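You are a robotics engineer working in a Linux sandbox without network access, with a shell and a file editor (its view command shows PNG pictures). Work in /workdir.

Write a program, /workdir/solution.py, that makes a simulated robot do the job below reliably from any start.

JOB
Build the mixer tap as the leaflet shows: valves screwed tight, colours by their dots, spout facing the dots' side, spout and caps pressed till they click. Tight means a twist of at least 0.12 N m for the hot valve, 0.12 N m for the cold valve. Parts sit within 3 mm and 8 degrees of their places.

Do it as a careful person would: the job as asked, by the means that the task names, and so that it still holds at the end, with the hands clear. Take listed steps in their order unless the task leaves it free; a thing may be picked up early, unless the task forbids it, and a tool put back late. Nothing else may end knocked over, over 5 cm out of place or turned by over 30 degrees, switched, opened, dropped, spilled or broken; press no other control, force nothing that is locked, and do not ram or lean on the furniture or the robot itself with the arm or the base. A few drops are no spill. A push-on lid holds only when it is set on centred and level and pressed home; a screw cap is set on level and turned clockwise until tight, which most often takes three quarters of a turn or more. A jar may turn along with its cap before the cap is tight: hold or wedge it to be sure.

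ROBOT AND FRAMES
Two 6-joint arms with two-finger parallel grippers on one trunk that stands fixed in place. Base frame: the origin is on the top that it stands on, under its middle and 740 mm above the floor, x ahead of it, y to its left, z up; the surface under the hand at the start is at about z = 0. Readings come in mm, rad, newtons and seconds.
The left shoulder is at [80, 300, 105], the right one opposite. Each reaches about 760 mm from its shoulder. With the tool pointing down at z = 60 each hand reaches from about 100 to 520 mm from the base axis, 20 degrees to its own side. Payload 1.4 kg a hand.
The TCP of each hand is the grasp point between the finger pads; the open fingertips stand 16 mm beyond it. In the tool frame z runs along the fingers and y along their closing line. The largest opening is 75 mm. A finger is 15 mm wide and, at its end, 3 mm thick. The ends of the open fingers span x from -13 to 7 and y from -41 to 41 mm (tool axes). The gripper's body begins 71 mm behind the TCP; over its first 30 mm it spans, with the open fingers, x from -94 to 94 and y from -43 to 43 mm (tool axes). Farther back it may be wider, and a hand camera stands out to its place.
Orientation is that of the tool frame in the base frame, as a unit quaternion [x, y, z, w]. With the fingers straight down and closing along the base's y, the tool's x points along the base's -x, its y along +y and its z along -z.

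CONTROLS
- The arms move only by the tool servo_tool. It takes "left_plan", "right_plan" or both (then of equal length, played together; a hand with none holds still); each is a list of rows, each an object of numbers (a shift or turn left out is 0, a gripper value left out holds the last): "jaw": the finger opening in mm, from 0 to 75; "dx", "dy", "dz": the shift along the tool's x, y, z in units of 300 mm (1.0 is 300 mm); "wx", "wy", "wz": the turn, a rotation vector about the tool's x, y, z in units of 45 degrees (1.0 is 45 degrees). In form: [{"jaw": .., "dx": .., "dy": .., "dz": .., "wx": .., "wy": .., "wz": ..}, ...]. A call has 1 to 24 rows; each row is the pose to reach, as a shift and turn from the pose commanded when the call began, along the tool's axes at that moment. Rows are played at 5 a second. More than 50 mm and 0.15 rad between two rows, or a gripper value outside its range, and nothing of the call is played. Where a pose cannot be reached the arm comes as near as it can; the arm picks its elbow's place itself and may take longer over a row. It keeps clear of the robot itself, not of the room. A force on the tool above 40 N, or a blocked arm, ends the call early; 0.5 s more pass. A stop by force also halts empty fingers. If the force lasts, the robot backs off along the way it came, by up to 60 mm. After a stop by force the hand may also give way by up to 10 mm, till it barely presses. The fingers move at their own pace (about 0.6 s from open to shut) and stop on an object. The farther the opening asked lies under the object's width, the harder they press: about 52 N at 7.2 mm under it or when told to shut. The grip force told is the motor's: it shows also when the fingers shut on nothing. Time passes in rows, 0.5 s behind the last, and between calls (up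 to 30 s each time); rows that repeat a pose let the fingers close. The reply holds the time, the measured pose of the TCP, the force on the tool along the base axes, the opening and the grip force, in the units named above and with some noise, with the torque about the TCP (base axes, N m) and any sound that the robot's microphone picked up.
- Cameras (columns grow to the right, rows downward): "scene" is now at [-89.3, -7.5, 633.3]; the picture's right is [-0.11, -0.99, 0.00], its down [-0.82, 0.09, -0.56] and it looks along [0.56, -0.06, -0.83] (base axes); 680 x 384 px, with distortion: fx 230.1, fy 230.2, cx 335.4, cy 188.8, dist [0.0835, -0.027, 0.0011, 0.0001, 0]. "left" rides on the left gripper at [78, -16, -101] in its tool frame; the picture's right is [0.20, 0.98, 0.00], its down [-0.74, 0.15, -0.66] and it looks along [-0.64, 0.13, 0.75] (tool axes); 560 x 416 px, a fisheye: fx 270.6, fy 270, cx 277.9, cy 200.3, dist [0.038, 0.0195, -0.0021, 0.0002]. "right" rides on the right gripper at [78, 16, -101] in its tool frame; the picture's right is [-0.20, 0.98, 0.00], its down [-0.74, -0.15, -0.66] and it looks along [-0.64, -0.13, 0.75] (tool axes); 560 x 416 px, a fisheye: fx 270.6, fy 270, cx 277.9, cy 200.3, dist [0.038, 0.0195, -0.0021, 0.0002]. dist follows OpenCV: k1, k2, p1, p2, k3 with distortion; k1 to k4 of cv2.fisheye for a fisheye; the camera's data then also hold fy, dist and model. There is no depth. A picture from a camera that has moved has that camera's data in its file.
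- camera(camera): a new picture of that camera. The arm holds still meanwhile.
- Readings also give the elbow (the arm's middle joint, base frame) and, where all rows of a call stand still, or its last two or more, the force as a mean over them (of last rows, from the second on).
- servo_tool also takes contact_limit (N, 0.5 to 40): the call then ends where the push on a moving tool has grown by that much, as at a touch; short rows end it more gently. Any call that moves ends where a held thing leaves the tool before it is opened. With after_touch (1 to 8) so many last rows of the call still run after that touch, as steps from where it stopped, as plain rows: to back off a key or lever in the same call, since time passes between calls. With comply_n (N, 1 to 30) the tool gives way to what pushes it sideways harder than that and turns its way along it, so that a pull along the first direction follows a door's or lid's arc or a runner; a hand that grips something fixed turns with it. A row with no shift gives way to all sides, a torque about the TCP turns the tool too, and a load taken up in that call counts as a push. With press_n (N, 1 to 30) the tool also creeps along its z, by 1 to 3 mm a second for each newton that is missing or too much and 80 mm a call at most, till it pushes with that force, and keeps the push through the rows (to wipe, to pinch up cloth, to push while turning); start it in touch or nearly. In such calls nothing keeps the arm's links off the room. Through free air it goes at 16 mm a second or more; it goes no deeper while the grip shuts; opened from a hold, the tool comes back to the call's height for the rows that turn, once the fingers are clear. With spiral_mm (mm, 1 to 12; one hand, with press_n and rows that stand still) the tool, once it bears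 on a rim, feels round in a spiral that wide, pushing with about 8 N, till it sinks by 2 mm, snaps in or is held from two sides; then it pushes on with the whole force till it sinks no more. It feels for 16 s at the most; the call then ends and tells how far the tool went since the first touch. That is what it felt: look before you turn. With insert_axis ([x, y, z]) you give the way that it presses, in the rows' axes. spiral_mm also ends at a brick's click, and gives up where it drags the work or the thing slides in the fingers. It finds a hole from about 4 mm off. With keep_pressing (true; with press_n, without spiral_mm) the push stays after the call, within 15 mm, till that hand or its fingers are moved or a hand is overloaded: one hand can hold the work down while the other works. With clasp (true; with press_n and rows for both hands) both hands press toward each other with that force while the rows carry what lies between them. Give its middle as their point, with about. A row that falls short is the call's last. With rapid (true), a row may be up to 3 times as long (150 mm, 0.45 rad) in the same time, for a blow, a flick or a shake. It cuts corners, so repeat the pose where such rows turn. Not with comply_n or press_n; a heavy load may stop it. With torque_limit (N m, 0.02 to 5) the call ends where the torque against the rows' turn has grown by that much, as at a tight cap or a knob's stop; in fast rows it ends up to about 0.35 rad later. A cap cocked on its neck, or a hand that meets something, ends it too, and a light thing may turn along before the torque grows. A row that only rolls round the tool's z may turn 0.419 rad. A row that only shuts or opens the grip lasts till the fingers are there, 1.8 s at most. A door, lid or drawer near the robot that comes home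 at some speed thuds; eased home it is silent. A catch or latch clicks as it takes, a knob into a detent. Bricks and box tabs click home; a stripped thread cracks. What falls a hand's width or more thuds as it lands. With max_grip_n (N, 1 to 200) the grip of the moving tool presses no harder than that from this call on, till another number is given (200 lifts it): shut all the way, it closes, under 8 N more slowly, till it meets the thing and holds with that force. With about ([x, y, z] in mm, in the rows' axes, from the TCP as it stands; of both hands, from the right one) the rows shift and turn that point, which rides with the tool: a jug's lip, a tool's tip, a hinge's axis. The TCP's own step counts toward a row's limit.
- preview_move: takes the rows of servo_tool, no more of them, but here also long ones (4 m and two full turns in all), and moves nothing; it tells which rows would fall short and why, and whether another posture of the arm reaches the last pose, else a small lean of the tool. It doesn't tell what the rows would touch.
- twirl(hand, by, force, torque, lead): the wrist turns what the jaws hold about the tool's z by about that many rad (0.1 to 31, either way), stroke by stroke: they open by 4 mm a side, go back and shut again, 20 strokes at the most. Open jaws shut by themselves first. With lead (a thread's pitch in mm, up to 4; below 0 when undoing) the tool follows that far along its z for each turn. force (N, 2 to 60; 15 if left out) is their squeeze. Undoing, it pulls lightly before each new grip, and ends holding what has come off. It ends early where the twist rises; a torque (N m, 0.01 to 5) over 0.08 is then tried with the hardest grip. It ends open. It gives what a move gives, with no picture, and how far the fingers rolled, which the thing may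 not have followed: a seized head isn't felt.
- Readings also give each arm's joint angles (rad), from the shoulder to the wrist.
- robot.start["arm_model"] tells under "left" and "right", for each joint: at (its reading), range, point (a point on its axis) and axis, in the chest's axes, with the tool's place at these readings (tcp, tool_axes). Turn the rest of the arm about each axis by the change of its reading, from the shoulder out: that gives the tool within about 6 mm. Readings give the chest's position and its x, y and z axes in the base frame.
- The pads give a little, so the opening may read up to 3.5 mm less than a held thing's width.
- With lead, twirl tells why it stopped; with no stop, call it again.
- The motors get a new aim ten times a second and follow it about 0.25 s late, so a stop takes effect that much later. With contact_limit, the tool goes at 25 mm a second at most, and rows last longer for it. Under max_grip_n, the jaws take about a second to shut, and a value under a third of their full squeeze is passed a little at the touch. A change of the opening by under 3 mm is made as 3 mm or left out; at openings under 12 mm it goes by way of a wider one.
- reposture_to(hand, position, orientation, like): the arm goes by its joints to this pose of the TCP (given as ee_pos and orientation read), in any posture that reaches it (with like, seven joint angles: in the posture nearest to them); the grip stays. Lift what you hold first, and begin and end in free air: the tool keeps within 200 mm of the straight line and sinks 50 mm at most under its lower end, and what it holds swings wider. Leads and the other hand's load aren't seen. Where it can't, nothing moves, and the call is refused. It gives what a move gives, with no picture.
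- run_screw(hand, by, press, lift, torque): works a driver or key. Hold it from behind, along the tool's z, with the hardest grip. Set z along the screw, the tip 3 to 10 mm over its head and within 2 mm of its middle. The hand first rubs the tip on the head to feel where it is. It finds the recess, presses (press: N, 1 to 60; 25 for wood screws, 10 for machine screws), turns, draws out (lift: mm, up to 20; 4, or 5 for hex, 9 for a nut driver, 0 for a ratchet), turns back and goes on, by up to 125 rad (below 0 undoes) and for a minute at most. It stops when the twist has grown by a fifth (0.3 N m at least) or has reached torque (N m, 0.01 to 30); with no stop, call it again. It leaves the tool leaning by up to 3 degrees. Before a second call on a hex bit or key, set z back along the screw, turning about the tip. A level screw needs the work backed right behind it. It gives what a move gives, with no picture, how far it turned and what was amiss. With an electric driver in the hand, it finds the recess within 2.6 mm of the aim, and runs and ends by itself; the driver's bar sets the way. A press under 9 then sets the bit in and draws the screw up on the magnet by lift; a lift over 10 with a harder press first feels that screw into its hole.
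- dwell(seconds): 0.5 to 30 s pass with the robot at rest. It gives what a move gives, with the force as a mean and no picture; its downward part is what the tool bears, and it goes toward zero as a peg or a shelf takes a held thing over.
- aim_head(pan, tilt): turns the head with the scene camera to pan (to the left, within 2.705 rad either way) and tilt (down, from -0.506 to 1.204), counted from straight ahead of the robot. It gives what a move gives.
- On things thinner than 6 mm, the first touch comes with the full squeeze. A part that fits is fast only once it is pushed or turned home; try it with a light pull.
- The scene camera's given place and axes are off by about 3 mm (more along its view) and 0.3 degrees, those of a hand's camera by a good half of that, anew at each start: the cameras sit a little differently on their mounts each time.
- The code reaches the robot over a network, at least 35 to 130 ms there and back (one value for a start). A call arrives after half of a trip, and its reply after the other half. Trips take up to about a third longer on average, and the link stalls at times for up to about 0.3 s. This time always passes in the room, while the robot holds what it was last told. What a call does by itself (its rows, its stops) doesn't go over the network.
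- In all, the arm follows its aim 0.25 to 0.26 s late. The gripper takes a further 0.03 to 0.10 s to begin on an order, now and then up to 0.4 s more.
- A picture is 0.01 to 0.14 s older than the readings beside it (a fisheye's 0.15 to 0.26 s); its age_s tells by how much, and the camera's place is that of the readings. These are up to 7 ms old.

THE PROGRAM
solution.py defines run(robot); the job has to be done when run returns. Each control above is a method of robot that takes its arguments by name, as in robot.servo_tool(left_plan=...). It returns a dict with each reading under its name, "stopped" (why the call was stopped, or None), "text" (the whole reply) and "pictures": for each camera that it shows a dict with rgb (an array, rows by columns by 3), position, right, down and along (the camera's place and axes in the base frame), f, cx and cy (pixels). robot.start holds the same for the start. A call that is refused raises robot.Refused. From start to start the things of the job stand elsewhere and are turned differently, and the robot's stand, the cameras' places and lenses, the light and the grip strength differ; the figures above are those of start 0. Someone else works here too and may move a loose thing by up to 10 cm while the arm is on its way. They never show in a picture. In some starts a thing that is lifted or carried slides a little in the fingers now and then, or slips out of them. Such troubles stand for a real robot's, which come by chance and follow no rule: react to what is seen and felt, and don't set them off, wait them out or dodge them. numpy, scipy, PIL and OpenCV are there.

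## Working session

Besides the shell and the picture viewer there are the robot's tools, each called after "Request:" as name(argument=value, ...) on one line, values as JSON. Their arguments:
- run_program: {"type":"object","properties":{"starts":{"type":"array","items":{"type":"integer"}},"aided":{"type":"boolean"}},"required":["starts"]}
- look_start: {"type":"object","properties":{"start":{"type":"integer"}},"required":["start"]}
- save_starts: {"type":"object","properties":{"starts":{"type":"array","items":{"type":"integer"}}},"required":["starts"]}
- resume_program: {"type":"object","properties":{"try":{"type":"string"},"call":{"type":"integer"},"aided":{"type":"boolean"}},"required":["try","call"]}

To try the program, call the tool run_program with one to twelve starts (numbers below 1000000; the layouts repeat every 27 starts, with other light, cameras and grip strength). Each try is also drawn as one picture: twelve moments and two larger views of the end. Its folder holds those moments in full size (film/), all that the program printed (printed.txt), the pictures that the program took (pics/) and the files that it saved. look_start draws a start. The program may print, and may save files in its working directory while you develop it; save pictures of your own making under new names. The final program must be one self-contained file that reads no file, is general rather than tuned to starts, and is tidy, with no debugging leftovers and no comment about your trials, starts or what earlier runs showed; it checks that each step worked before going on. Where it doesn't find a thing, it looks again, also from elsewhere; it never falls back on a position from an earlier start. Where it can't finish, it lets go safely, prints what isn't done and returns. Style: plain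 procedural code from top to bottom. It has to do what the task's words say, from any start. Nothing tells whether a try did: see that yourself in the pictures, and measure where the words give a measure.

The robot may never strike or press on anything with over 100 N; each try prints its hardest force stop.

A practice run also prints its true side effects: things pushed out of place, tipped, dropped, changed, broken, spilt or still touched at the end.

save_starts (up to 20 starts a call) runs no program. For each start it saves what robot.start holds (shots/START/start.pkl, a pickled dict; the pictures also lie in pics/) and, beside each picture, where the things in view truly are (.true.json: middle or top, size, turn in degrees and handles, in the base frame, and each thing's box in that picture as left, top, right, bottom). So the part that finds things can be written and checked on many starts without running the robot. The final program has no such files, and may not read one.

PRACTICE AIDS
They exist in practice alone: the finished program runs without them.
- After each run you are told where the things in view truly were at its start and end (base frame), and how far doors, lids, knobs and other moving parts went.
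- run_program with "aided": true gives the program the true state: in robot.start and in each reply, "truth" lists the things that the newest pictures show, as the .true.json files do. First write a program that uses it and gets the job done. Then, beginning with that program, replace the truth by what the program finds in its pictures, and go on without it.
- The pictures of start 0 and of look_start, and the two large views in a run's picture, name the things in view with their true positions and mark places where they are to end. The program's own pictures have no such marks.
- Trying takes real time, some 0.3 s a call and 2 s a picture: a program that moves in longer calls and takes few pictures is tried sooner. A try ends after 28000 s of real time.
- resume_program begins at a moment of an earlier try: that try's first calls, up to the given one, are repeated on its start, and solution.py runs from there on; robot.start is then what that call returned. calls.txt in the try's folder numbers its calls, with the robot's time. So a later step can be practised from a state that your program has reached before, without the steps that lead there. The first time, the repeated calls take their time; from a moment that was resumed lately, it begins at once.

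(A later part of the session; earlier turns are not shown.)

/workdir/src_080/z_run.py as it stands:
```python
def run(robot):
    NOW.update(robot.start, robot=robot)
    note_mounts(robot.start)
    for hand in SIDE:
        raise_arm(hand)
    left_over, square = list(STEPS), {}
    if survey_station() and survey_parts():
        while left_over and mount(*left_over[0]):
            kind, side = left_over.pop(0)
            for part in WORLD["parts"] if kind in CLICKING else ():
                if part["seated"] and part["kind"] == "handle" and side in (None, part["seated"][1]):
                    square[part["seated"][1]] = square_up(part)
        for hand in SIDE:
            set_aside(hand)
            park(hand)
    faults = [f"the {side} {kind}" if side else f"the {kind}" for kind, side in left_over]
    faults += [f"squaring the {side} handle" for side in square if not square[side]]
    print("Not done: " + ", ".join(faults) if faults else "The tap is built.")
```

View /workdir/runs/084_start226/film.png

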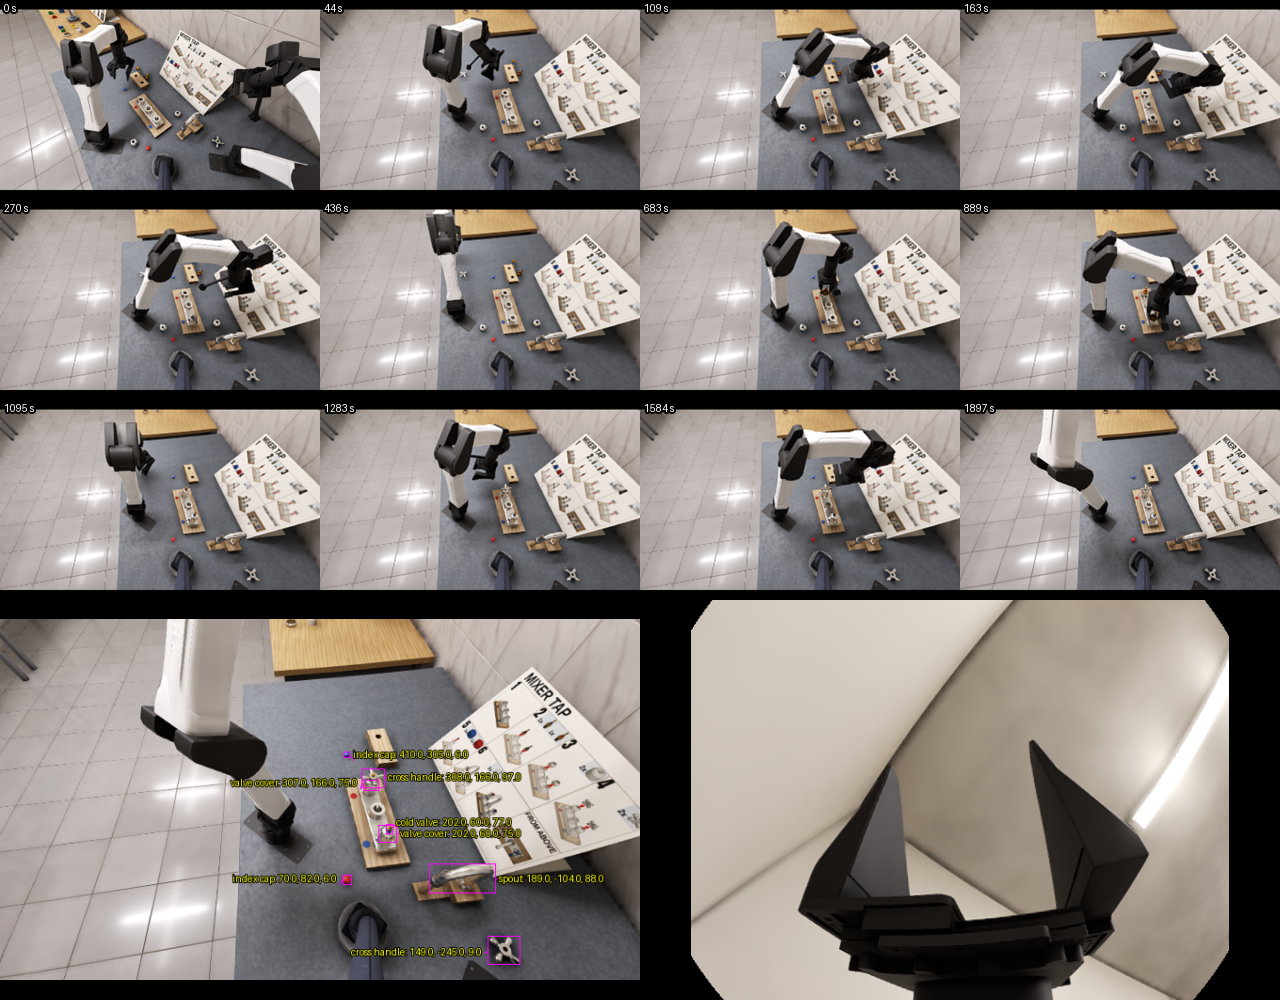

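View /workdir/runs/084_start230/film.png

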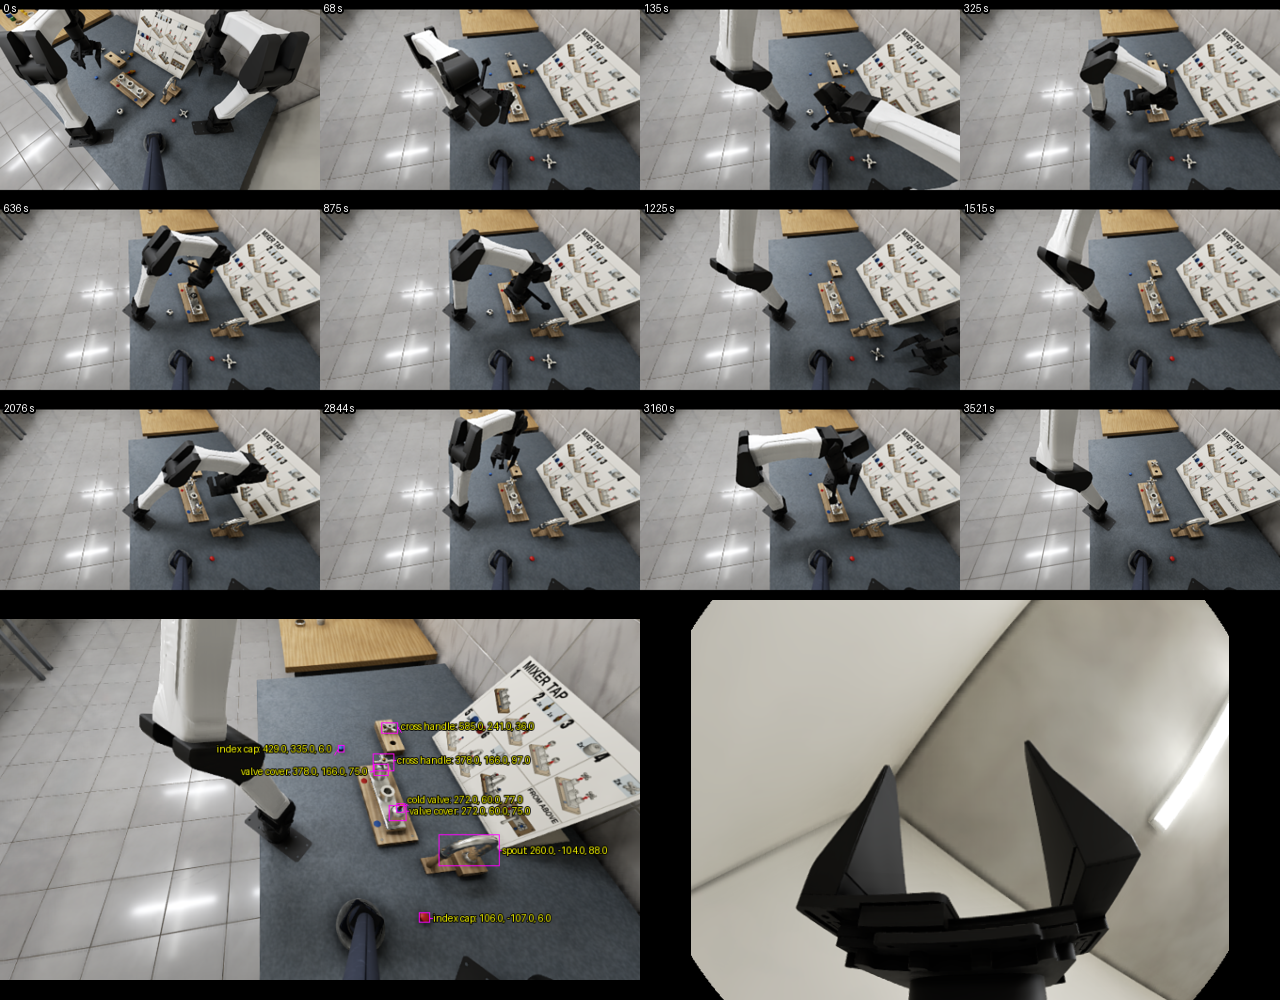

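```bash
cd /workdir && cat mk.sh && ls src && wc -l src/* && ls *.py | tr '\n' ' ' && grep -n "^def " solution.py | awk -F'[ (]' '{printf "%s%s ", $1, $2}' | sed 's/def//g'
```

```text
#!/bin/sh
# mk.sh [final | file.py]
cd /workdir
if [ "$1" = final ]; then cat src/*.py > solution.py; else cat src/[a-y]_*.py dbg.py ${1:-src/z_run.py} dbg_end.py > solution.py; fi
python3 -m pyflakes solution.py 2>/dev/null | head; python3 -c "import solution"
a_kin.py
b_space.py
c_plan.py
d_move.py
e_picture.py
f_search.py
g_outline.py
h_survey.py
i_calibrate.py
j_find.py
k_handle.py
l_mount.py
z_run.py
   175 src/a_kin.py
   302 src/b_space.py
   319 src/c_plan.py
   151 src/d_move.py
   160 src/e_picture.py
   127 src/f_search.py
   209 src/g_outline.py
    54 src/h_survey.py
   110 src/i_calibrate.py
   275 src/j_find.py
   254 src/k_handle.py
   523 src/l_mount.py
    28 src/z_run.py
  2687 total
c1.py c2.py cam.py caps.py cp1.py cp2.py cp3.py d1.py d2.py d3.py d4.py d5.py d6.py d7.py d8.py d9.py dbg.py dbg_end.py dev.py dev2.py dev3.py dr.py e.py e1.py e10.py e11.py e12.py e13.py e14.py e2.py e3.py e4.py e5.py e6.py e7.py e8.py e9.py ed.py ed1.py ed2.py fs.py fs2.py g1.py g2.py h1.py h2.py h3.py h4.py h5.py h6.py h7.py h8.py k1.py k2.py kin.py knock.py last.py lib0.py look.py mont.py nut.py off.py os1.py os2.py os3.py os4.py os5.py p1.py p2.py p3.py p4.py p5.py p6.py p7.py ph.py ph2.py plan0.py pv.py q1.py q10.py q11.py q12.py q13.py q14.py q15.py q16.py q17.py q18.py q19.py q2.py q20.py q21.py q22.py q23.py q24.py q25.py q3.py q30.py q31.py q32.py q33.py q34.py q35.py q36.py q37.py q38.py q39.py q4.py q40.py q41.py q42.py q43.py q44.py q45.py q46.py q47.py q5.py q6.py q7.py q8.py q9.py r.py s1.py s2.py s3.py s4.py s5.py sl.py solution.py sp.py sp2.py sp3.py st.py stress.py sub.py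 summ.py t.py t1.py t10.py t11.py t12.py t13.py t2.py t2b.py t2c.py t3.py t4.py t5.py t6.py t7.py t8.py t9.py t_drop.py t_far.py t_sp.py tl.py tl2.py top.py tt.py v1.py v2.py v3.py vdev.py vis.py viz.py 22:unit 27:length 31:rot 43:turn 47:turn_vector 51:turn_onto 57:yaw_of 61:tilt_of 65:tool_axes 70:chain 75:inverse 80:shifted 84:swung 98:arm_foot 102:forward 115:backward 133:true_pose 139:joints_for 147:joint_room 153:true_camera 158:read_pose 162:joints 168:tool_pose 172:opening 195:middle 199:with_middle 203:on_side 209:is_upright 213:solid 218:rod 223:column 227:moved 231:solid_distance 270:tool_balls 279:arm_balls 290:arm_mount 294:hand_solids 301:arm_solids 308:held_pose 312:held_solids 316:table_solids 323:obstacles 329:load_balls 335:least_gap 346:body_gap 353:clearance 378:joint_line 383:way_cost 391:search_path 426:cut_corners 440:draw_tight 455:plan_path 499:working_hands 503:rate 519:backed 523:some 527:around 535:family 542:rough_valve_grasps 555:grasp_families 578:picks 609:rate_places 620:best_seat 633:direct_plan 647:bare_spots 652:flip_plan 668:onward_plan 673:spot_poses 690:detour_plan 719:tip_poses 736:drag_shifts 748:drag_plan 767:swing_plan 802:call 812:send 836:as_read 840:between 848:slide 854:nudge 860:bear_down 867:settle 877:follow 888:back_out 900:travel 921:reach 928:set_jaw 933:is_parked 937:park 941:raise_arm 953:project 972:sample 979:usable 983:hidden 1002:cover_up 1011:cover_tool 1019:place_camera 1025:ramp 1029:stuff_maps 1045:table_colour 1060:develop 1097:photograph 1101:note_mounts 1110:patch 1114:circle 1119:frame 1124:on_leaflet 1165:cover_solids 1175:evidence 1185:on_table 1192:table_edge 1207:locate 1261:outline 1265:straight 1270:ring 1275:border 1283:box_outline 1293:lathe 1313:outline_of 1345:edge_response 1356:visible_outline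 1370:nudged 1374:carried 1380:doubt 1386:fit_outline 1415:seek_outline 1433:refine 1449:find_fixture 1459:without 1464:find_station 1486:survey_station 1503:view_options 1526:solve_calibration 1558:note_board 1569:measure_board 1582:calibrate 1614:loose_parts 1619:low_parts 1623:is_known 1627:forget 1631:lying_valve 1643:valve_side 1650:in_view 1658:well_shown 1663:lowest_point 1668:leaning_spouts 1680:fallen_guesses 1699:resting_doubt 1707:guesses 1729:looks_like_cover 1742:recognise 1762:nearest_turn 1768:note_parts 1788:note_fixtures 1805:take_note 1811:look_at 1821:inspect 1832:search_again 1841:count_as_fallen 1848:find_parts 1863:survey_parts 1889:refit 1910:is_upturned 1922:grip_doubt 1928:measure_held 1953:holding 1962:still_there 1981:needs_new_plan 1988:close_in 1998:lift 2013:pick_up 2040:drag 2061:let_go 2070:lower 2084:tip_over 2091:put_down 2118:set_aside 2150:board_in 2156:push_down 2161:bear 2169:ease_off 2180:coax 2191:least_sure 2197:watch 2209:observe 2216:locate_held 2239:feed 2295:front_error 2301:face_front 2322:press_home 2339:release 2344:on_axis 2349:share_of_turn 2356:take_again 2375:turn_by 2390:off_front 2395:turn_to_front 2412:press_again 2425:nut_shows 2431:off_seat 2446:checked_height 2457:seat_of 2461:look_on_seat 2470:square_up 2488:nut_grips 2494:stroke_plan 2510:screw_down 2552:make_fast 2570:put_in_place 2597:plan_for 2610:mount 2660:carry_out 2670:run 
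```

```bash
cd /workdir && cat src/j_find.py
```

```text
# ------------------------------------------------------------------ finding the loose parts

CLOSE = 310.0
VALVE_SECTION = np.array([(1, 8.75), (10, 8.75), (20, 12.5), (34, 10.7), (46, 6.5), (52, 3), (58, 3), (64, 3), (69, 3)])


def loose_parts(kind=None, side=None):
    return [part for part in WORLD["parts"] if part["pose"] and not part["seated"]
            and kind in (None, part["kind"]) and (side is None or part["side"] in (None, side))]


def low_parts():
    return [part for part in loose_parts() if not part.get("in_stand")]


def is_known(part):
    return any(part is other for other in WORLD["parts"])


def forget(part):
    WORLD["parts"] = [other for other in WORLD["parts"] if other is not part]


def lying_valve(place):
    """A valve at rest with its middle over a place: on the table, or leaning on a fixture under one end."""
    along, radius = VALVE_SECTION.T
    P = place[0] + (along - 35)[:, None] * place[1][:, 0] + 3 * UP
    low = [shape for shape in table_solids(*WORLD["parts"]) if shape[0][2] < 14]
    z = radius + np.max([(solid_distance(shape, P) < 0) * 2 * shape[0][2] for shape in low], 0)
    lines = [np.polyfit(along[[i, j]], z[[i, j]], 1) for i in range(3) for j in range(3, len(z))]
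    line = max(lines, key=lambda line: np.polyval(line, 26))
    axes = place[1] @ rot(1, np.arccos(np.clip(line[0], -0.7, 0.7)))
    return place[0] + np.polyval(line, 35) * UP - 35 * axes[:, 2], axes


def valve_side(picture, pose):
    """Hot or cold by the colour of a valve's collar; None if neither shows."""
    P = pose[0] + np.vstack([circle(4.8, z, 8) for z in (38, 42, 46)]) @ pose[1].T
    red, blue = (evidence([picture], P, colour).mean() for colour in ("red", "blue"))
    return None if max(red, blue) < -0.55 else "hot" if red > blue else "cold"


def in_view(picture, P, far):
    """Which points the picture shows from no farther than this and not at a flat angle."""
    way = picture["eye"] - P
    seen = usable(picture, project(picture, P)) & (length(way) < far) & (unit(way)[:, 2] > 0.25)
    seen[seen] = ~hidden(picture["eye"], P[seen], table_solids(*low_parts()) + POST + arm_mount(picture["camera"])[:1] + picture["solids"])
    return seen


def well_shown(picture, kind, pose, far):
    P = load_balls(kind, pose)[:, :3]
    return usable(picture, project(picture, P)).mean() > 0.7 and in_view(picture, P, far).mean() > 0.4


def lowest_point(kind, pose):
    balls = load_balls(kind, pose)
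    return min(balls[:, :3] - balls[:, 3:] * UP, key=lambda point: point[2])


def leaning_spouts(eye, flat):
    """Poses of a spout, nearer, farther or propped up, that look from the eye much like this flat one."""
    riser = flat[0] + 50 * flat[1][:, 2]
    poses = [shifted(flat, share * (riser - eye)) for share in (-0.02, 0.025, 0.05)]
    for roll in np.radians([-45, -22, 0, 22, 45]):
        for pitch in np.radians([-20, 0, 20]):
            axes = flat[1] @ rot(1, pitch) @ rot(2, roll)
            pose = riser - 50 * axes[:, 2], axes
            poses.append(shifted(pose, -(eye - riser) / (eye - riser)[2] * lowest_point("spout", pose)[2]))
    return poses


def fallen_guesses(bare, centre, kind):
    """The ways in which a cover, a cap or the spout may have come to rest after a fall."""
    found = []
    if kind == "spout":
        foot, axes = shifted(WORLD["fixtures"]["stand"], HOLE_FLOOR * UP)
        found += [(kind, None, (foot, rot(2, angle) @ axes)) for angle in np.radians(np.arange(-40, 41, 10))]
        for name, way in (("left spout", -1), ("right spout", 1)):
            score, place = locate([bare], name, centre, 300, 3)[0]
            if score > 0.1:
                found += [(kind, None, pose) for pose in leaning_spouts(bare["eye"], on_side(kind, place[0], yaw_of(place[1]), way))]
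    for name in {"cover": ["lying cover", "open cover"], "cap": ["hot cap", "cold cap"]}.get(kind, []):
        side = name.split()[0] if kind == "cap" else None
        for score, (spot, _) in locate([bare], name, centre, 330, 2, count=4):
            poses = [with_middle(kind, spot + MIDDLES[kind], rot(1, np.pi))]
            poses += [on_side(kind, spot, yaw, 1) for yaw in YAWS[::2]] * (name != "open cover")
            found += [(kind, side, pose) for pose in poses] * (score > 0.05)
    return found


def resting_doubt(kind, pose, across, high, tilt):
    """Covariance of the pose of a part at rest. A fallen one may be turned or propped up more than was guessed."""
    if kind == "spout" and not is_upright(pose):
        tilt = 10 if middle(kind, pose)[2] > 16 else tilt
        return doubt(pose, middle(kind, pose), [across + 3, across + 3, high + 3], [tilt, tilt, 5])
    return doubt(pose, middle(kind, pose), [across, across, high], [tilt, tilt, 5 if kind == "valve" or is_upright(pose) else 12])


def guesses(picture):
    """Kinds, sides and poses of what may be parts in a picture."""
    solids = table_solids(*low_parts(), *(WORLD["fixtures"][name] for name in WORLD["fixtures"] if "wall" in name))
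    bare = cover_solids(picture, solids + held_solids() + PLATES + POST[:2], 1.0)
    centre = (picture["eye"] + 130 * picture["axes"][:, 2]) * FLAT
    found = []
    if "block" in WORLD["fixtures"]:
        found += [("valve", None, chain(WORLD["fixtures"]["block"], (np.array([x, 0, HOLE_FLOOR]), np.eye(3)))) for x in BLOCK_HOLES]
    for name in ("hot valve", "cold valve", "handle", "cover", "hot cap", "cold cap"):
        side, kind = name.split() if " " in name else (None, name)
        for score, place in locate([bare], name, centre, 330, 2.5, count=3 if side else 5):
            if score > 0.25 and kind == "valve":
                place = locate([bare], name, place[0], 6, 1, yaw_of(place[1]) + np.radians(np.arange(-12, 13, 2)))[0][1]
                found += [(kind, side, lying_valve((place[0], rot(2, aside) @ place[1]))) for aside in (-0.1, 0, 0.1)]
            elif score > 0.25:
                found.append((kind, side, place))
    spout_taken = any(part["kind"] == "spout" and (part["seated"] or not part["pose"]) for part in WORLD["parts"])
    for kind in WORLD["fallen"] - ({"spout"} if spout_taken else set()):
        found += fallen_guesses(bare, centre, kind)
    return [guess for guess in found if well_shown(picture, guess[0], guess[2], 450)]


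def looks_like_cover(picture, pose):
    """Whether an upright cover's top shows as a dark hole in a lighter rim, or a fallen one shows whole and gleaming."""
    if not is_upright(pose):
        centre = middle("cover", pose)
        face = sample(picture["image"], project(picture, centre + np.vstack([circle(r, 0, 12) for r in (3, 6, 9, 12)]))).mean(1)
        dull, bright = np.percentile(face, [15, 85])
        whole = usable(picture, project(picture, centre + circle(19, 0, 12))).all()
        return whole and (pose[1][2, 2] < -0.7 or bright > max(1.3 * dull, 0.7))
    rings = [pose[0] + circle(r, z, 12) @ pose[1].T for r, z in ((3.5, 26), (9.5, 25))]
    hole, rim = (sample(picture["image"], project(picture, P)).mean(1) for P in rings)
    return np.percentile(rim, 10) > 0.25 + 1.5 * np.percentile(hole, 70)


def recognise(picture):
    """The loose parts whose outlines a picture from a hand shows."""
    others, fits, found = table_solids(*low_parts()) + held_solids(), [], []
    for kind, side, pose in guesses(picture):
        fallen = kind == "spout" or kind != "valve" and not is_upright(pose)
        fit = seek_outline(picture, kind, side, pose, resting_doubt(kind, pose, 4, 1, 1), others, 12 if fallen else 6, 2)
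        if kind == "valve":
            side = valve_side(picture, fit["pose"])
        if (fit["share"] > max(LEAST_SHARE[kind], 0.45 * fallen) and fit["support"] > (70 if kind == "spout" else 22)
                and (kind != "valve" or side) and (kind != "cover" or looks_like_cover(picture, fit["pose"]))):
            rank = fit["merit"] + {"spout": 200 - 0.5 * min(middle(kind, pose)[2], 30), "valve": 30, "cover": 20}.get(kind, 0)
            fits.append((rank - 5 * fallen, kind, side, fit["pose"]))
    for _, kind, side, pose in sorted(fits, key=lambda row: -row[0]):
        centre = middle(kind, pose)
        if all(solid_distance(shape, centre) > 6 and not kind == part["kind"] == "spout"
               for part in found for shape in moved(SOLIDS[part["kind"]], part["pose"])):
            found.append(dict(kind=kind, side=side, pose=pose, seated=False, range=length(centre - picture["eye"])))
    return found


def nearest_turn(kind, pose, like):
    """Of the poses in which a part looks the same, the one turned most like another."""
    axes = pose[1] @ rot(2, SYMMETRY[kind])
    return pose[0], axes[np.argmax((axes * like[1]).sum((1, 2)))]


def note_parts(picture):
    """Brings what is known of the loose parts up to date."""
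    shown = []
    for new in recognise(picture):
        centre = middle(new["kind"], new["pose"])
        same = [part for part in loose_parts(new["kind"], new["side"])
                if part["kind"] == "spout" or length(middle(part["kind"], part["pose"]) - centre) < 25]
        if not same:
            WORLD["parts"].append(new)
        elif new["range"] < max(same[0]["range"], 230):
            same[0].update(new, pose=nearest_turn(new["kind"], new["pose"], same[0]["pose"]))
        shown.append(same[0] if same else new)
    for part in low_parts():
        P = part["pose"][0] + MIDDLES[part["kind"]][2] * part["pose"][1][:, 2] + circle(5, 0, 6)
        if not any(part is other for other in shown) and in_view(picture, P, 400).all() and evidence([picture], P, "table").mean() > 0.6:
            forget(part)
    corners = (WORLD["unseen"][:, None] + circle(30, 8, 4)).reshape(-1, 3)
    WORLD["unseen"] = WORLD["unseen"][~in_view(picture, corners, 360).reshape(-1, 4).all(1)]


def note_fixtures(picture):
    """Looks for the valve block till it has been measured once, and measures it and the spout's stand better."""
    fixtures, doubts = WORLD["fixtures"], WORLD["doubts"]
    if "block" not in doubts:
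        find_fixture(without([picture], "board", "stand", "leaflet"), "block", YAWS[:7:6], 0.6)
    for name, pose in [(name, fixtures[name]) for name in ("block", "stand") if name in fixtures]:
        cov = doubts.get(name, doubt(pose, pose[0], [7, 7, 0.01], [0.01, 0.01, 1.5]))
        if length(pose[0] - picture["eye"]) < 520 and in_view(picture, pose[0] + circle(26, 30, 8), 520).mean() > 0.5:
            blur = doubt(pose, picture["eye"], 1.5, 0.4)
            better = refine(picture, name, None, pose, cov, blur, table_solids(pose) + held_solids(), 16)
            if better:
                fixtures[name], doubts[name] = better["pose"], better["cov"]
    for part in loose_parts("spout"):
        if part.get("in_stand"):
            part["pose"] = shifted(fixtures["stand"], HOLE_FLOOR * UP)


def take_note(picture):
    note_fixtures(picture)
    note_parts(picture)
    return picture


def look_at(target, near, far, *without):
    """A picture of a point from whichever free hand gets a view of it, or None."""
    for hand in sorted(SIDE, key=lambda hand: length(target - arm_foot(hand))):
        if ARM[hand]["calibrated"] and not ARM[hand]["held"] and park(OTHER[hand]):
            q, score = view_options(hand, target, near, far, *without)
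            if any(travel(hand, q[k], 75) for k in np.argsort(-score)[:2]):
                return take_note(photograph(hand))
    return None


def inspect(part):
    """Looks at a part from close by, and forgets it if it isn't there."""
    target = middle(part["kind"], part["pose"])
    for near, far in ((150, 240), (200, CLOSE - 10)):
        part["range"] = 999
        look_at(target, near, far, part)
        if part["range"] < CLOSE or not is_known(part):
            return
    forget(part)


def search_again(centre):
    """Counts the whole table as unseen, to be searched outward from a point."""
    cells = WORLD["cells"]
    free = np.min([solid_distance(shape, cells + 10 * UP) for shape in table_solids(*WORLD["parts"]) + POST], 0) > 0
    near = np.min([length(cells - arm_foot(hand)) for hand in SIDE], 0) < 800
    WORLD["unseen"] = cells[free & near][np.argsort(length(cells[free & near] - centre))]
    WORLD["search_centre"] = centre


def count_as_fallen(part, point):
    """Has a part searched for outward from a point, and from now on in all the ways in which it may lie."""
    forget(part)
    WORLD["fallen"].add(part["kind"])
    search_again(point * FLAT)


def find_parts(kind, side, count):
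    """Loose parts of a kind, each seen from close by. Searches the table till there are that many."""
    while True:
        sure = [part for part in loose_parts(kind, side) if part["range"] < CLOSE]
        unsure = [part for part in loose_parts(kind, side) if part["range"] >= CLOSE]
        if len(sure) >= count or not (unsure or len(WORLD["unseen"])):
            return sure
        if unsure:
            inspect(min(unsure, key=lambda part: part["range"]))
        else:
            cell, WORLD["unseen"] = WORLD["unseen"][0], WORLD["unseen"][1:]
            if not look_at(cell, 240, 330):
                WORLD["unseen"] = WORLD["unseen"][length(WORLD["unseen"] - cell) > 75]


def survey_parts():
    """Calibrates both arms on the board, then finds every part. False if neither arm could be calibrated."""
    WORLD["parts"].append(dict(kind="spout", side=None, pose=shifted(WORLD["fixtures"]["stand"], HOLE_FLOOR * UP),
                               seated=False, in_stand=True, range=0))
    pictures = []
    for hand in SIDE:
        park(OTHER[hand])
        pictures += calibrate(hand)
    pictures = [picture for picture in pictures if ARM[picture["camera"]]["calibrated"]]
    search_again(WORLD["board"][0])
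    for note in (place_camera, note_fixtures, note_parts):
        for picture in pictures:
            note(picture)
    if pictures:
        for kind, side in dict.fromkeys((kind, side if kind in ("valve", "cap") else None) for kind, side in STEPS):
            find_parts(kind, side, 2 if kind in ("cover", "handle") else 1)
    WORLD["clutter"] = 26.0
    return bool(pictures)
```

```bash
cd /workdir && cat src/f_search.py; cat dbg_end.py; cat dbg.py | head -150
```

```text
# ------------------------------------------------------------------ coarse search by material

def patch(xs, ys, z):
    return np.stack(np.meshgrid(xs, ys, float(z)), -1).reshape(-1, 3)


def circle(radius, z, count, first=0.0):
    a = first + np.linspace(0, 2 * np.pi, count, endpoint=False)
    return np.c_[radius * np.cos(a), radius * np.sin(a), np.full(count, float(z))]


def frame(half_x, half_y, count):
    return np.vstack([patch(np.linspace(-half_x, half_x, count), [-half_y, half_y], 0),
                      patch([-half_x, half_x], [-half_y / 2, half_y / 2], 0)])


def on_leaflet(xs, heights):
    return np.vstack([patch(xs, [-96.5 + 0.505 * z], z) for z in heights])


# Groups of (material, weight, points) about a thing's middle. A lying valve points its stem along x.
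PATTERNS = {
    "board": [("wood", 0.4, np.vstack([patch([-128, -105, -45, -15, 15, 45, 105, 128], [-46], 15),
                                       patch(np.linspace(-128, 128, 6), [47], 15), patch([-126, 126], [-20, 20], 15)])),
              ("table", 0.3, frame(146, 66, 7)), ("red", 0.15, circle(3, 15, 3) + [-75, -41, 0]),
              ("blue", 0.15, circle(3, 15, 3) + [75, -41, 0])],
    "leaflet": [("paper", 0.5, on_leaflet(np.linspace(-202, 202, 11), [6])), ("paper", 0.15, on_leaflet([-204, 204], [50, 110, 170])),
                ("table", 0.25, patch(np.linspace(-200, 200, 9), [-104], 0)), ("table", 0.1, on_leaflet([-219, 219], [6, 30]))],
    "block": [("wood", 0.65, np.vstack([patch([-68, -40, -13, 13, 40, 68], [-23, 23], 26), patch([-66, 0, 66], [0], 26)])),
              ("table", 0.35, frame(89, 44, 5))],
    "stand": [("wood", 0.3, patch([-28, 0, 28], [-24, 24], 26)), ("wood", 0.2, patch([-14, 14], [-55, -75, -101], 7)),
              ("wood", 0.1, np.array([[0, -90, 26], [0, -90, 50]])), ("table", -0.15, SPOUT_LINE[1:-1:2].round() + 7 * UP),
              ("table", 0.25, np.vstack([patch([-49, 49], [-15, 15], 0), patch([-32, 32], [-65, -100], 0), patch([0], [44, -120], 0)]))],
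    "cover": [("dark", 0.45, circle(3.5, 26, 5)), ("dark", -0.25, circle(11, 24, 8)), ("table", -0.15, circle(11, 24, 8)),
              ("table", 0.15, circle(29, 10, 12))],
    "handle": [("metal", 0.6, np.vstack([circle(r, 10, 4) for r in (8, 15, 21, 25)])),
               ("table", 0.3, np.vstack([circle(r, 10, 4, np.pi / 4) for r in (23, 29)])), ("table", 0.1, circle(38, 10, 8))],
}
for side, colour in (("hot", "red"), ("cold", "blue")):
    PATTERNS[side + " cap"] = [(colour, 0.65, circle(4, 10, 5)), ("table", 0.35, circle(19, 6, 8))]
    PATTERNS[side + " valve"] = [
        ("brass", 0.35, np.vstack([patch([-26, -20], [-5, 0, 5], 14), patch([-13, -6], [-8, 0, 8], 13)])),
        (colour, 0.25, patch([4, 8], [-2, 2], 11)), (colour, 0.05, patch([-31], [-3, 3], 16)), ("brass", 0.1, patch([17, 24, 31], [0], 8)),
        ("brass", -0.25, np.vstack([patch([-27, -8], [-19, 19], 12), patch([8, 24], [-13, 13], 9), patch([-45], [0], 12)]))]
PATTERNS["lying cover"] = [("metal", 0.7, np.vstack([circle(5, 22, 5), circle(11, 20, 8)])), ("metal", -0.3, circle(30, 18, 12))]
PATTERNS["open cover"] = [("paper", 0.6, circle(16.2, 26, 16)), ("paper", -0.4, circle(22.5, 26, 16))]
SPOUT_PATTERN = [
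    ("paper", 0.5, np.vstack([SPOUT_ARC[::2], [(0, 0, z) for z in range(25, 100, 14)], SPOUT_LINE[-1] + 8 * UP])),
    ("brass", 0.25, np.array([(0, y, z) for y in (-5, 5) for z in (4, 13)])),
    ("paper", -0.25, np.array([(0, y, z) for y in (22, -22, -68, -112) for z in (50, 80, 110)] + [(0, -45, 130), (0, -45, 174)]))]
for name, way in (("left spout", -1), ("right spout", 1)):
    PATTERNS[name] = [(material, weight, chain(on_side("spout", 0, 0, way), (points, np.eye(3)))[0] * FLAT + 14 * UP)
                      for material, weight, points in SPOUT_PATTERN]
SEARCH_TURNS = {"board": (360, 4), "handle": (90, 10), "hot valve": (360, 10), "cold valve": (360, 10),
                "left spout": (360, 6), "right spout": (360, 6)}


def cover_solids(picture, solids, grown=3.0):
    """The picture without the areas where these solids show."""
    picture = dict(picture, open=picture["open"].copy())
    for centre, half, R, radius in solids:
        corners = np.vstack([patch([-half[0], half[0]], [-half[1], half[1]], z) for z in (-half[2], half[2])])
        P = centre + (corners[:, None] + circle(radius, 0, 8)).reshape(-1, 3) @ R.T
        cover_up(picture, np.c_[P, np.full(len(P), grown)])
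    return picture


def evidence(pictures, P, material):
    """From 1 where the points show this material to -1 where they don't; about 0 where no picture sees them."""
    total, seen = 0, 0
    for picture in pictures:
        uv = project(picture, P)
        known = usable(picture, uv)
        total, seen = total + known * (2 * sample(picture["stuff"][material], uv) - 1), seen + known
    return np.where(seen > 0, total / np.maximum(seen, 1), 0 if material == "table" else -0.3).astype(np.float32)


def on_table(P, margin):
    if WORLD["edges"] is None:
        return np.ones(P.shape[:-1], bool)
    xy = ((P - WORLD["board"][0]) @ WORLD["board"][1])[..., :2]
    return ((xy > WORLD["edges"][0] + margin) & (xy < WORLD["edges"][1] - margin)).all(-1)


def table_edge(pictures, outward):
    """How far from the board the table's colour ends in one of the board's directions."""
    origin, axes = WORLD["board"]
    distances = np.arange(150, 900, 6.0)
    P = origin + (distances[:, None, None] * outward + np.arange(-330, 450, 10.0)[:, None] * np.abs(outward[[1, 0, 2]])) @ axes.T
    votes = 0
    for picture in pictures:
        uv = project(picture, P)
        bare = sample(cv2.blur(picture["warm"], (5, 5)), uv) < 0.011
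        votes = votes + (usable(picture, uv) * np.where(bare, 1, -1)).sum(1)
    tally = np.cumsum(votes + 0.01)
    beyond = np.maximum.accumulate(tally) - tally > 1.5 * np.abs(votes).max()
    return distances[np.argmax(np.where(np.cumsum(beyond) > 0, -np.inf, tally))] + 3


def locate(pictures, name, centre, extent, step, yaws=None, count=1):
    """The best places of a pattern within a square of the table, as pairs of score and pose."""
    pattern = PATTERNS[name]
    yaws = np.radians(np.arange(0, *SEARCH_TURNS.get(name, (1, 1)))) if yaws is None else yaws
    inner = int(extent / step)
    pad = int(max(length(points[:, :2]).max() for _, _, points in pattern) / step) + 2
    ticks = np.arange(-inner - pad, inner + pad + 1) * step
    grid = np.stack(np.meshgrid(centre[0] + ticks, centre[1] + ticks, 0, indexing="ij"), -1)[:, :, 0]
    layers = {(material, z) for material, _, points in pattern for z in points[:, 2]}
    maps = {(material, z): evidence(pictures, grid + z * UP, material) for material, z in layers}
    size = 2 * inner + 1
    best, best_yaw = np.full((size, size), -9, np.float32), np.zeros((size, size))
    for yaw in yaws:
        score = np.zeros((size, size), np.float32)
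        for material, weight, points in pattern:
            cells = np.round((points @ rot(2, yaw).T)[:, :2] / step).astype(int) + pad
            score += weight / len(points) * sum(maps[material, z][i:i + size, j:j + size] for (i, j), z in zip(cells, points[:, 2]))
        best_yaw[score > best] = yaw
        best = np.maximum(best, score)
    best, found = cv2.GaussianBlur(best, (0, 0), 0.7), []
    best[~on_table(grid[pad:-pad, pad:-pad], 10)] = -9
    for _ in range(count):
        i, j = np.unravel_index(best.argmax(), best.shape)
        found.append((float(best[i, j]), (grid[i + pad, j + pad], rot(2, best_yaw[i, j]))))
        cv2.circle(best, (int(j), int(i)), int(20 / step), -9, -1)
    return found


_run=run
def run(robot):
    try: _run(robot)
    except Exception: log(traceback.format_exc()); print(traceback.format_exc()[-600:])
    log('cpu',time.process_time())
import pickle,time,traceback,os
np.set_printoptions(precision=1,suppress=True,linewidth=170)
KINDS={'valve cover':'cover','cross handle':'handle','hot valve':'valve','cold valve':'valve','index cap':'cap','spout':'spout'}
SHOTS=[]; TRUTH={'calls':0,'depth':0,'tag':[]}
def log(*a):
    with open('log.txt','a') as f: print('%4d'%TRUTH['calls'],' '*TRUTH['depth'],*a,file=f)
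def state():
    return dict(now={k:v for k,v in NOW.items() if k not in('robot','pictures','heard','arm_model')},call=TRUTH['calls'],
        arm={h:dict(ARM[h],held=ARM[h]['held'] and dict(ARM[h]['held']),barred=list(ARM[h]['barred'])) for h in SIDE},world=dict(WORLD,fixtures=dict(WORLD['fixtures']),parts=[dict(p) for p in WORLD['parts']],board_views=[]))
_photograph=photograph
def photograph(camera):
    p=_photograph(camera); d=dict(NOW['pictures'][camera]); d['jpg']=cv2.imencode('.png',d.pop('rgb'))[1]
    with open('shots.pkl','ab') as f: pickle.dump(dict(state(),camera=camera,data=d,tag='/'.join(TRUTH['tag'])),f)
    return p
_call=call
def call(name,**k):
    TRUTH['calls']+=1; r=_call(name,**k); t=r['text']
    if r['stopped'] or 'out of reach' in t: log('STOP',r['stopped'],[l[:200] for l in t.split('\n') if 'out of reach' in l] or (t[:200] if r['stopped']=='refused' else ''))
    if r['stopped'] and name=='servo_tool': log('  at stop',[(where(h),NOW[h+'_moment']) for h in SIDE if h+'_plan' in k])
    if 'press_n' in k: log('PRESS',('spiral' if 'spiral_mm' in k else k['press_n']),where([h for h in SIDE if h+'_plan' in k][0]),[l[:200] for l in t.split('\n') if not l.startswith(('left','right','chest','head','t:','truth'))])
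    for l in t.split('\n'):
        if any(w in l.lower() for w in('sound','click','thud','crack','heard')): log('SOUND',l[:200])
    return r
def brief(v):
        if 'blur' in v: return '[%.2f, %.3f, %.1f]'%(v['high'],v['yaw'],np.degrees(v['blur']))
        if 'share' in v and 'merit' in v: return 'fit %.2f/%d'%(v['share'],v['support'])
        if 'way' in v: return 'plan %s drag s%.1f g%.1f tool %s lean %d y_z %.2f shift %s'%(v['hand'],v['score'],v['gain'],v['tool'][0],np.degrees(np.arccos(-v['tool'][1][2,2])),v['tool'][1][2,1],v['way'][-1])
        if 'tool' in v: return 'plan %s w%d j%d s%.1f tool %s lean %d%s'%(v['hand'],v['width'],v['jaw'],v['score'],v['tool'][0],np.degrees(np.arccos(-v['tool'][1][2,2])),' spot %s'%v['spot'][0] if 'spot' in v else '')
        if 'kind' in v: return '%s %s %s'%(v['side'] or '',v['kind'],brief(v['pose']))
        return 'pic' if 'camera' in v else 'dict'
    if isinstance(v,tuple) and len(v)==2 and isinstance(v[1],np.ndarray) and v[1].shape==(3,3): return '%s t%.0f'%(v[0],np.degrees(tilt_of(v[1])))
    if isinstance(v,(list,tuple)): return '['+', '.join(brief(x) for x in v[:6])+']'
    return '%.2f'%v if isinstance(v,float) else str(v)
def traced(name,enter=False,extra=None):
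    fn=globals()[name]
    def w(*a,**k):
        s=' '.join(brief(x) for x in a)
        if enter: log(name,s)
        TRUTH['depth']+=1; TRUTH['tag'].append(name)
        try: r=fn(*a,**k)
        finally: TRUTH['depth']-=1; TRUTH['tag'].pop()
        log(name if enter else name+' '+s,'->',brief(r),extra(*a) if extra else ''); return r
    globals()[name]=w
_set_jaw=set_jaw
def set_jaw(hand,jaw,force=200):
    w=_set_jaw(hand,jaw,force)
    if jaw==0 and 'screw_down' not in TRUTH['tag']: log('grip %.1f'%w,where(hand))
    return w
def true_of(kind): return [(t['centre'],t['yaw'],t['tilt']) for t in NOW.get('truth',[]) if KINDS.get(t['name'])==kind]
def held_note(pic):
    h=ARM[pic['camera']]['held']; d=chain(inverse(h['gripped']),h['in_hand']); G=h['gripped'][1]
    return 'shift %s turn %s'%(h['in_hand'][0]+h['in_hand'][1][:,2]*10-h['gripped'][0]-G[:,2]*10,np.degrees(G@turn_vector(d[1])))
def where(hand,*a):
    return 'at %s F %s w %.1f'%(tool_pose(hand)[0],np.array(NOW[hand+'_ft_force']),opening(hand))
for n in('mount','look_on_seat','square_up','take_again','turn_by','back_out','press_again','drag','pick_up','put_down','put_in_place','screw_down','inspect','feed'): traced(n,True)
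for n in('survey_station','survey_parts','is_upturned','plan_for','refit','off_seat','stroke_plan','look_at'): traced(n)
traced('calibrate',extra=lambda h:(ARM[h]['calibrated'],np.degrees(ARM[h]['fix'][:6])))
def tnote(h):
    k=ARM[h]['held'] and ARM[h]['held']['kind']; b=WORLD['board']
    return ['%s y%d t%d'%(chain(inverse(b),(np.array(c),np.eye(3)))[0],(y-np.degrees(yaw_of(b[1]))+180)%360-180,t) for c,y,t in true_of(k or 'spout') if length((np.array(c)-tool_pose(h)[0])*FLAT)<70]
_watch=watch
def watch(h,p,m):
    r=_watch(h,p,m); log('watch ->',r,'eye %s'%chain(inverse(WORLD['board']),true_camera(OTHER[h],joints(OTHER[h])))[0].round()); return r
_observe=observe
def observe(h,camera,board,cov):
    r=_observe(h,camera,board,cov); l=chain(inverse(board),held_pose(h))
    log('observe','own' if h==camera else 'oth','->','None' if r is None else 'sd %.1f'%least_sure(r)[0],TRUTH['b'],'foot',l[0],'t%.1f y%.1f'%(np.degrees(tilt_of(l[1])),np.degrees(yaw_of(l[1]))),*tnote(h)); return r
_measure_held=measure_held
def measure_held(h,pic,*a):
    g=ARM[h]['held']['in_hand']; r=_measure_held(h,pic,*a); n=ARM[h]['held']['in_hand']
    if 'feed' not in TRUTH['tag']: log('measure_held ->',r is not None,'shift',n[0]-g[0],'turn',np.degrees(turn_vector(n[1]@g[1].T)))
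    return r
traced('lower',extra=where); traced('press_home',True,extra=where); traced('face_front',True,extra=lambda h,p:tnote(h))
_board_in=board_in
def board_in(pic):
    r=_board_in(pic); TRUTH['b']='b?' if r[0] is WORLD['board'] else 'b%.1f'%least_sure(carried(r[1],61*UP))[0]; return r
_send=send
def send(hand,*a,**k):
    r=_send(hand,*a,**k)
    if TRUTH['tag'][-1:]==['press_home'] and not NOW['clicked']: log('push',where(hand),'turn',np.degrees(turn_vector(read_pose(hand)[1]@ARM[hand]['aim'][1].T)) if ARM[hand]['aim'] else '')
    return r
_mount=mount
def mount(*a):
    with open('state_%s_%s.pkl'%(a[0],a[1] if len(a)<3 else 'loose'),'wb') as f: pickle.dump((ARM,WORLD,TRUTH['calls']),f)
    log('parts',[brief(p) for p in loose_parts()]); return _mount(*a)
def resume(robot,path,step):
    A,W,c=pickle.load(open('/workdir/runs/%s/state_%s_%s.pkl'%(path,*step),'rb')); NOW.update(robot.start,robot=robot); ARM.update(A); WORLD.update(W); TRUTH['calls']=c
    if 'left_ee_pos' not in NOW: call('dwell',seconds=.5)
    return STEPS[STEPS.index(step):]
def resume_at(robot,path,call_no):
    with open('/workdir/runs/%s/shots.pkl'%path,'rb') as f:
        while True:
            s=pickle.load(f)
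            if s['call']>=call_no: break
    assert s['call']==call_no,s['call']
    NOW.update(robot.start,robot=robot); ARM.update(s['arm']); WORLD.update(s['world']); TRUTH['calls']=call_no
    for h in SIDE:
        if ARM[h]['held']: ARM[h]['held']=[p for p in WORLD['parts'] if p['pose'] is None][0]
    if 'left_ee_pos' not in NOW: call('dwell',seconds=.5)
_nudge=nudge
def nudge(hand,shift,*a,**k):
    if TRUTH['tag'][-1:]==['feed']: log('nudge_up')
    return _nudge(hand,shift,*a,**k)

traced('coax',True,extra=lambda h,*a:where(h))
_bear=bear
def bear(hand,*a):
    r=_bear(hand,*a)
    if TRUTH['tag'][-1:]==['coax']: log('bear',where(hand))
    return r
```

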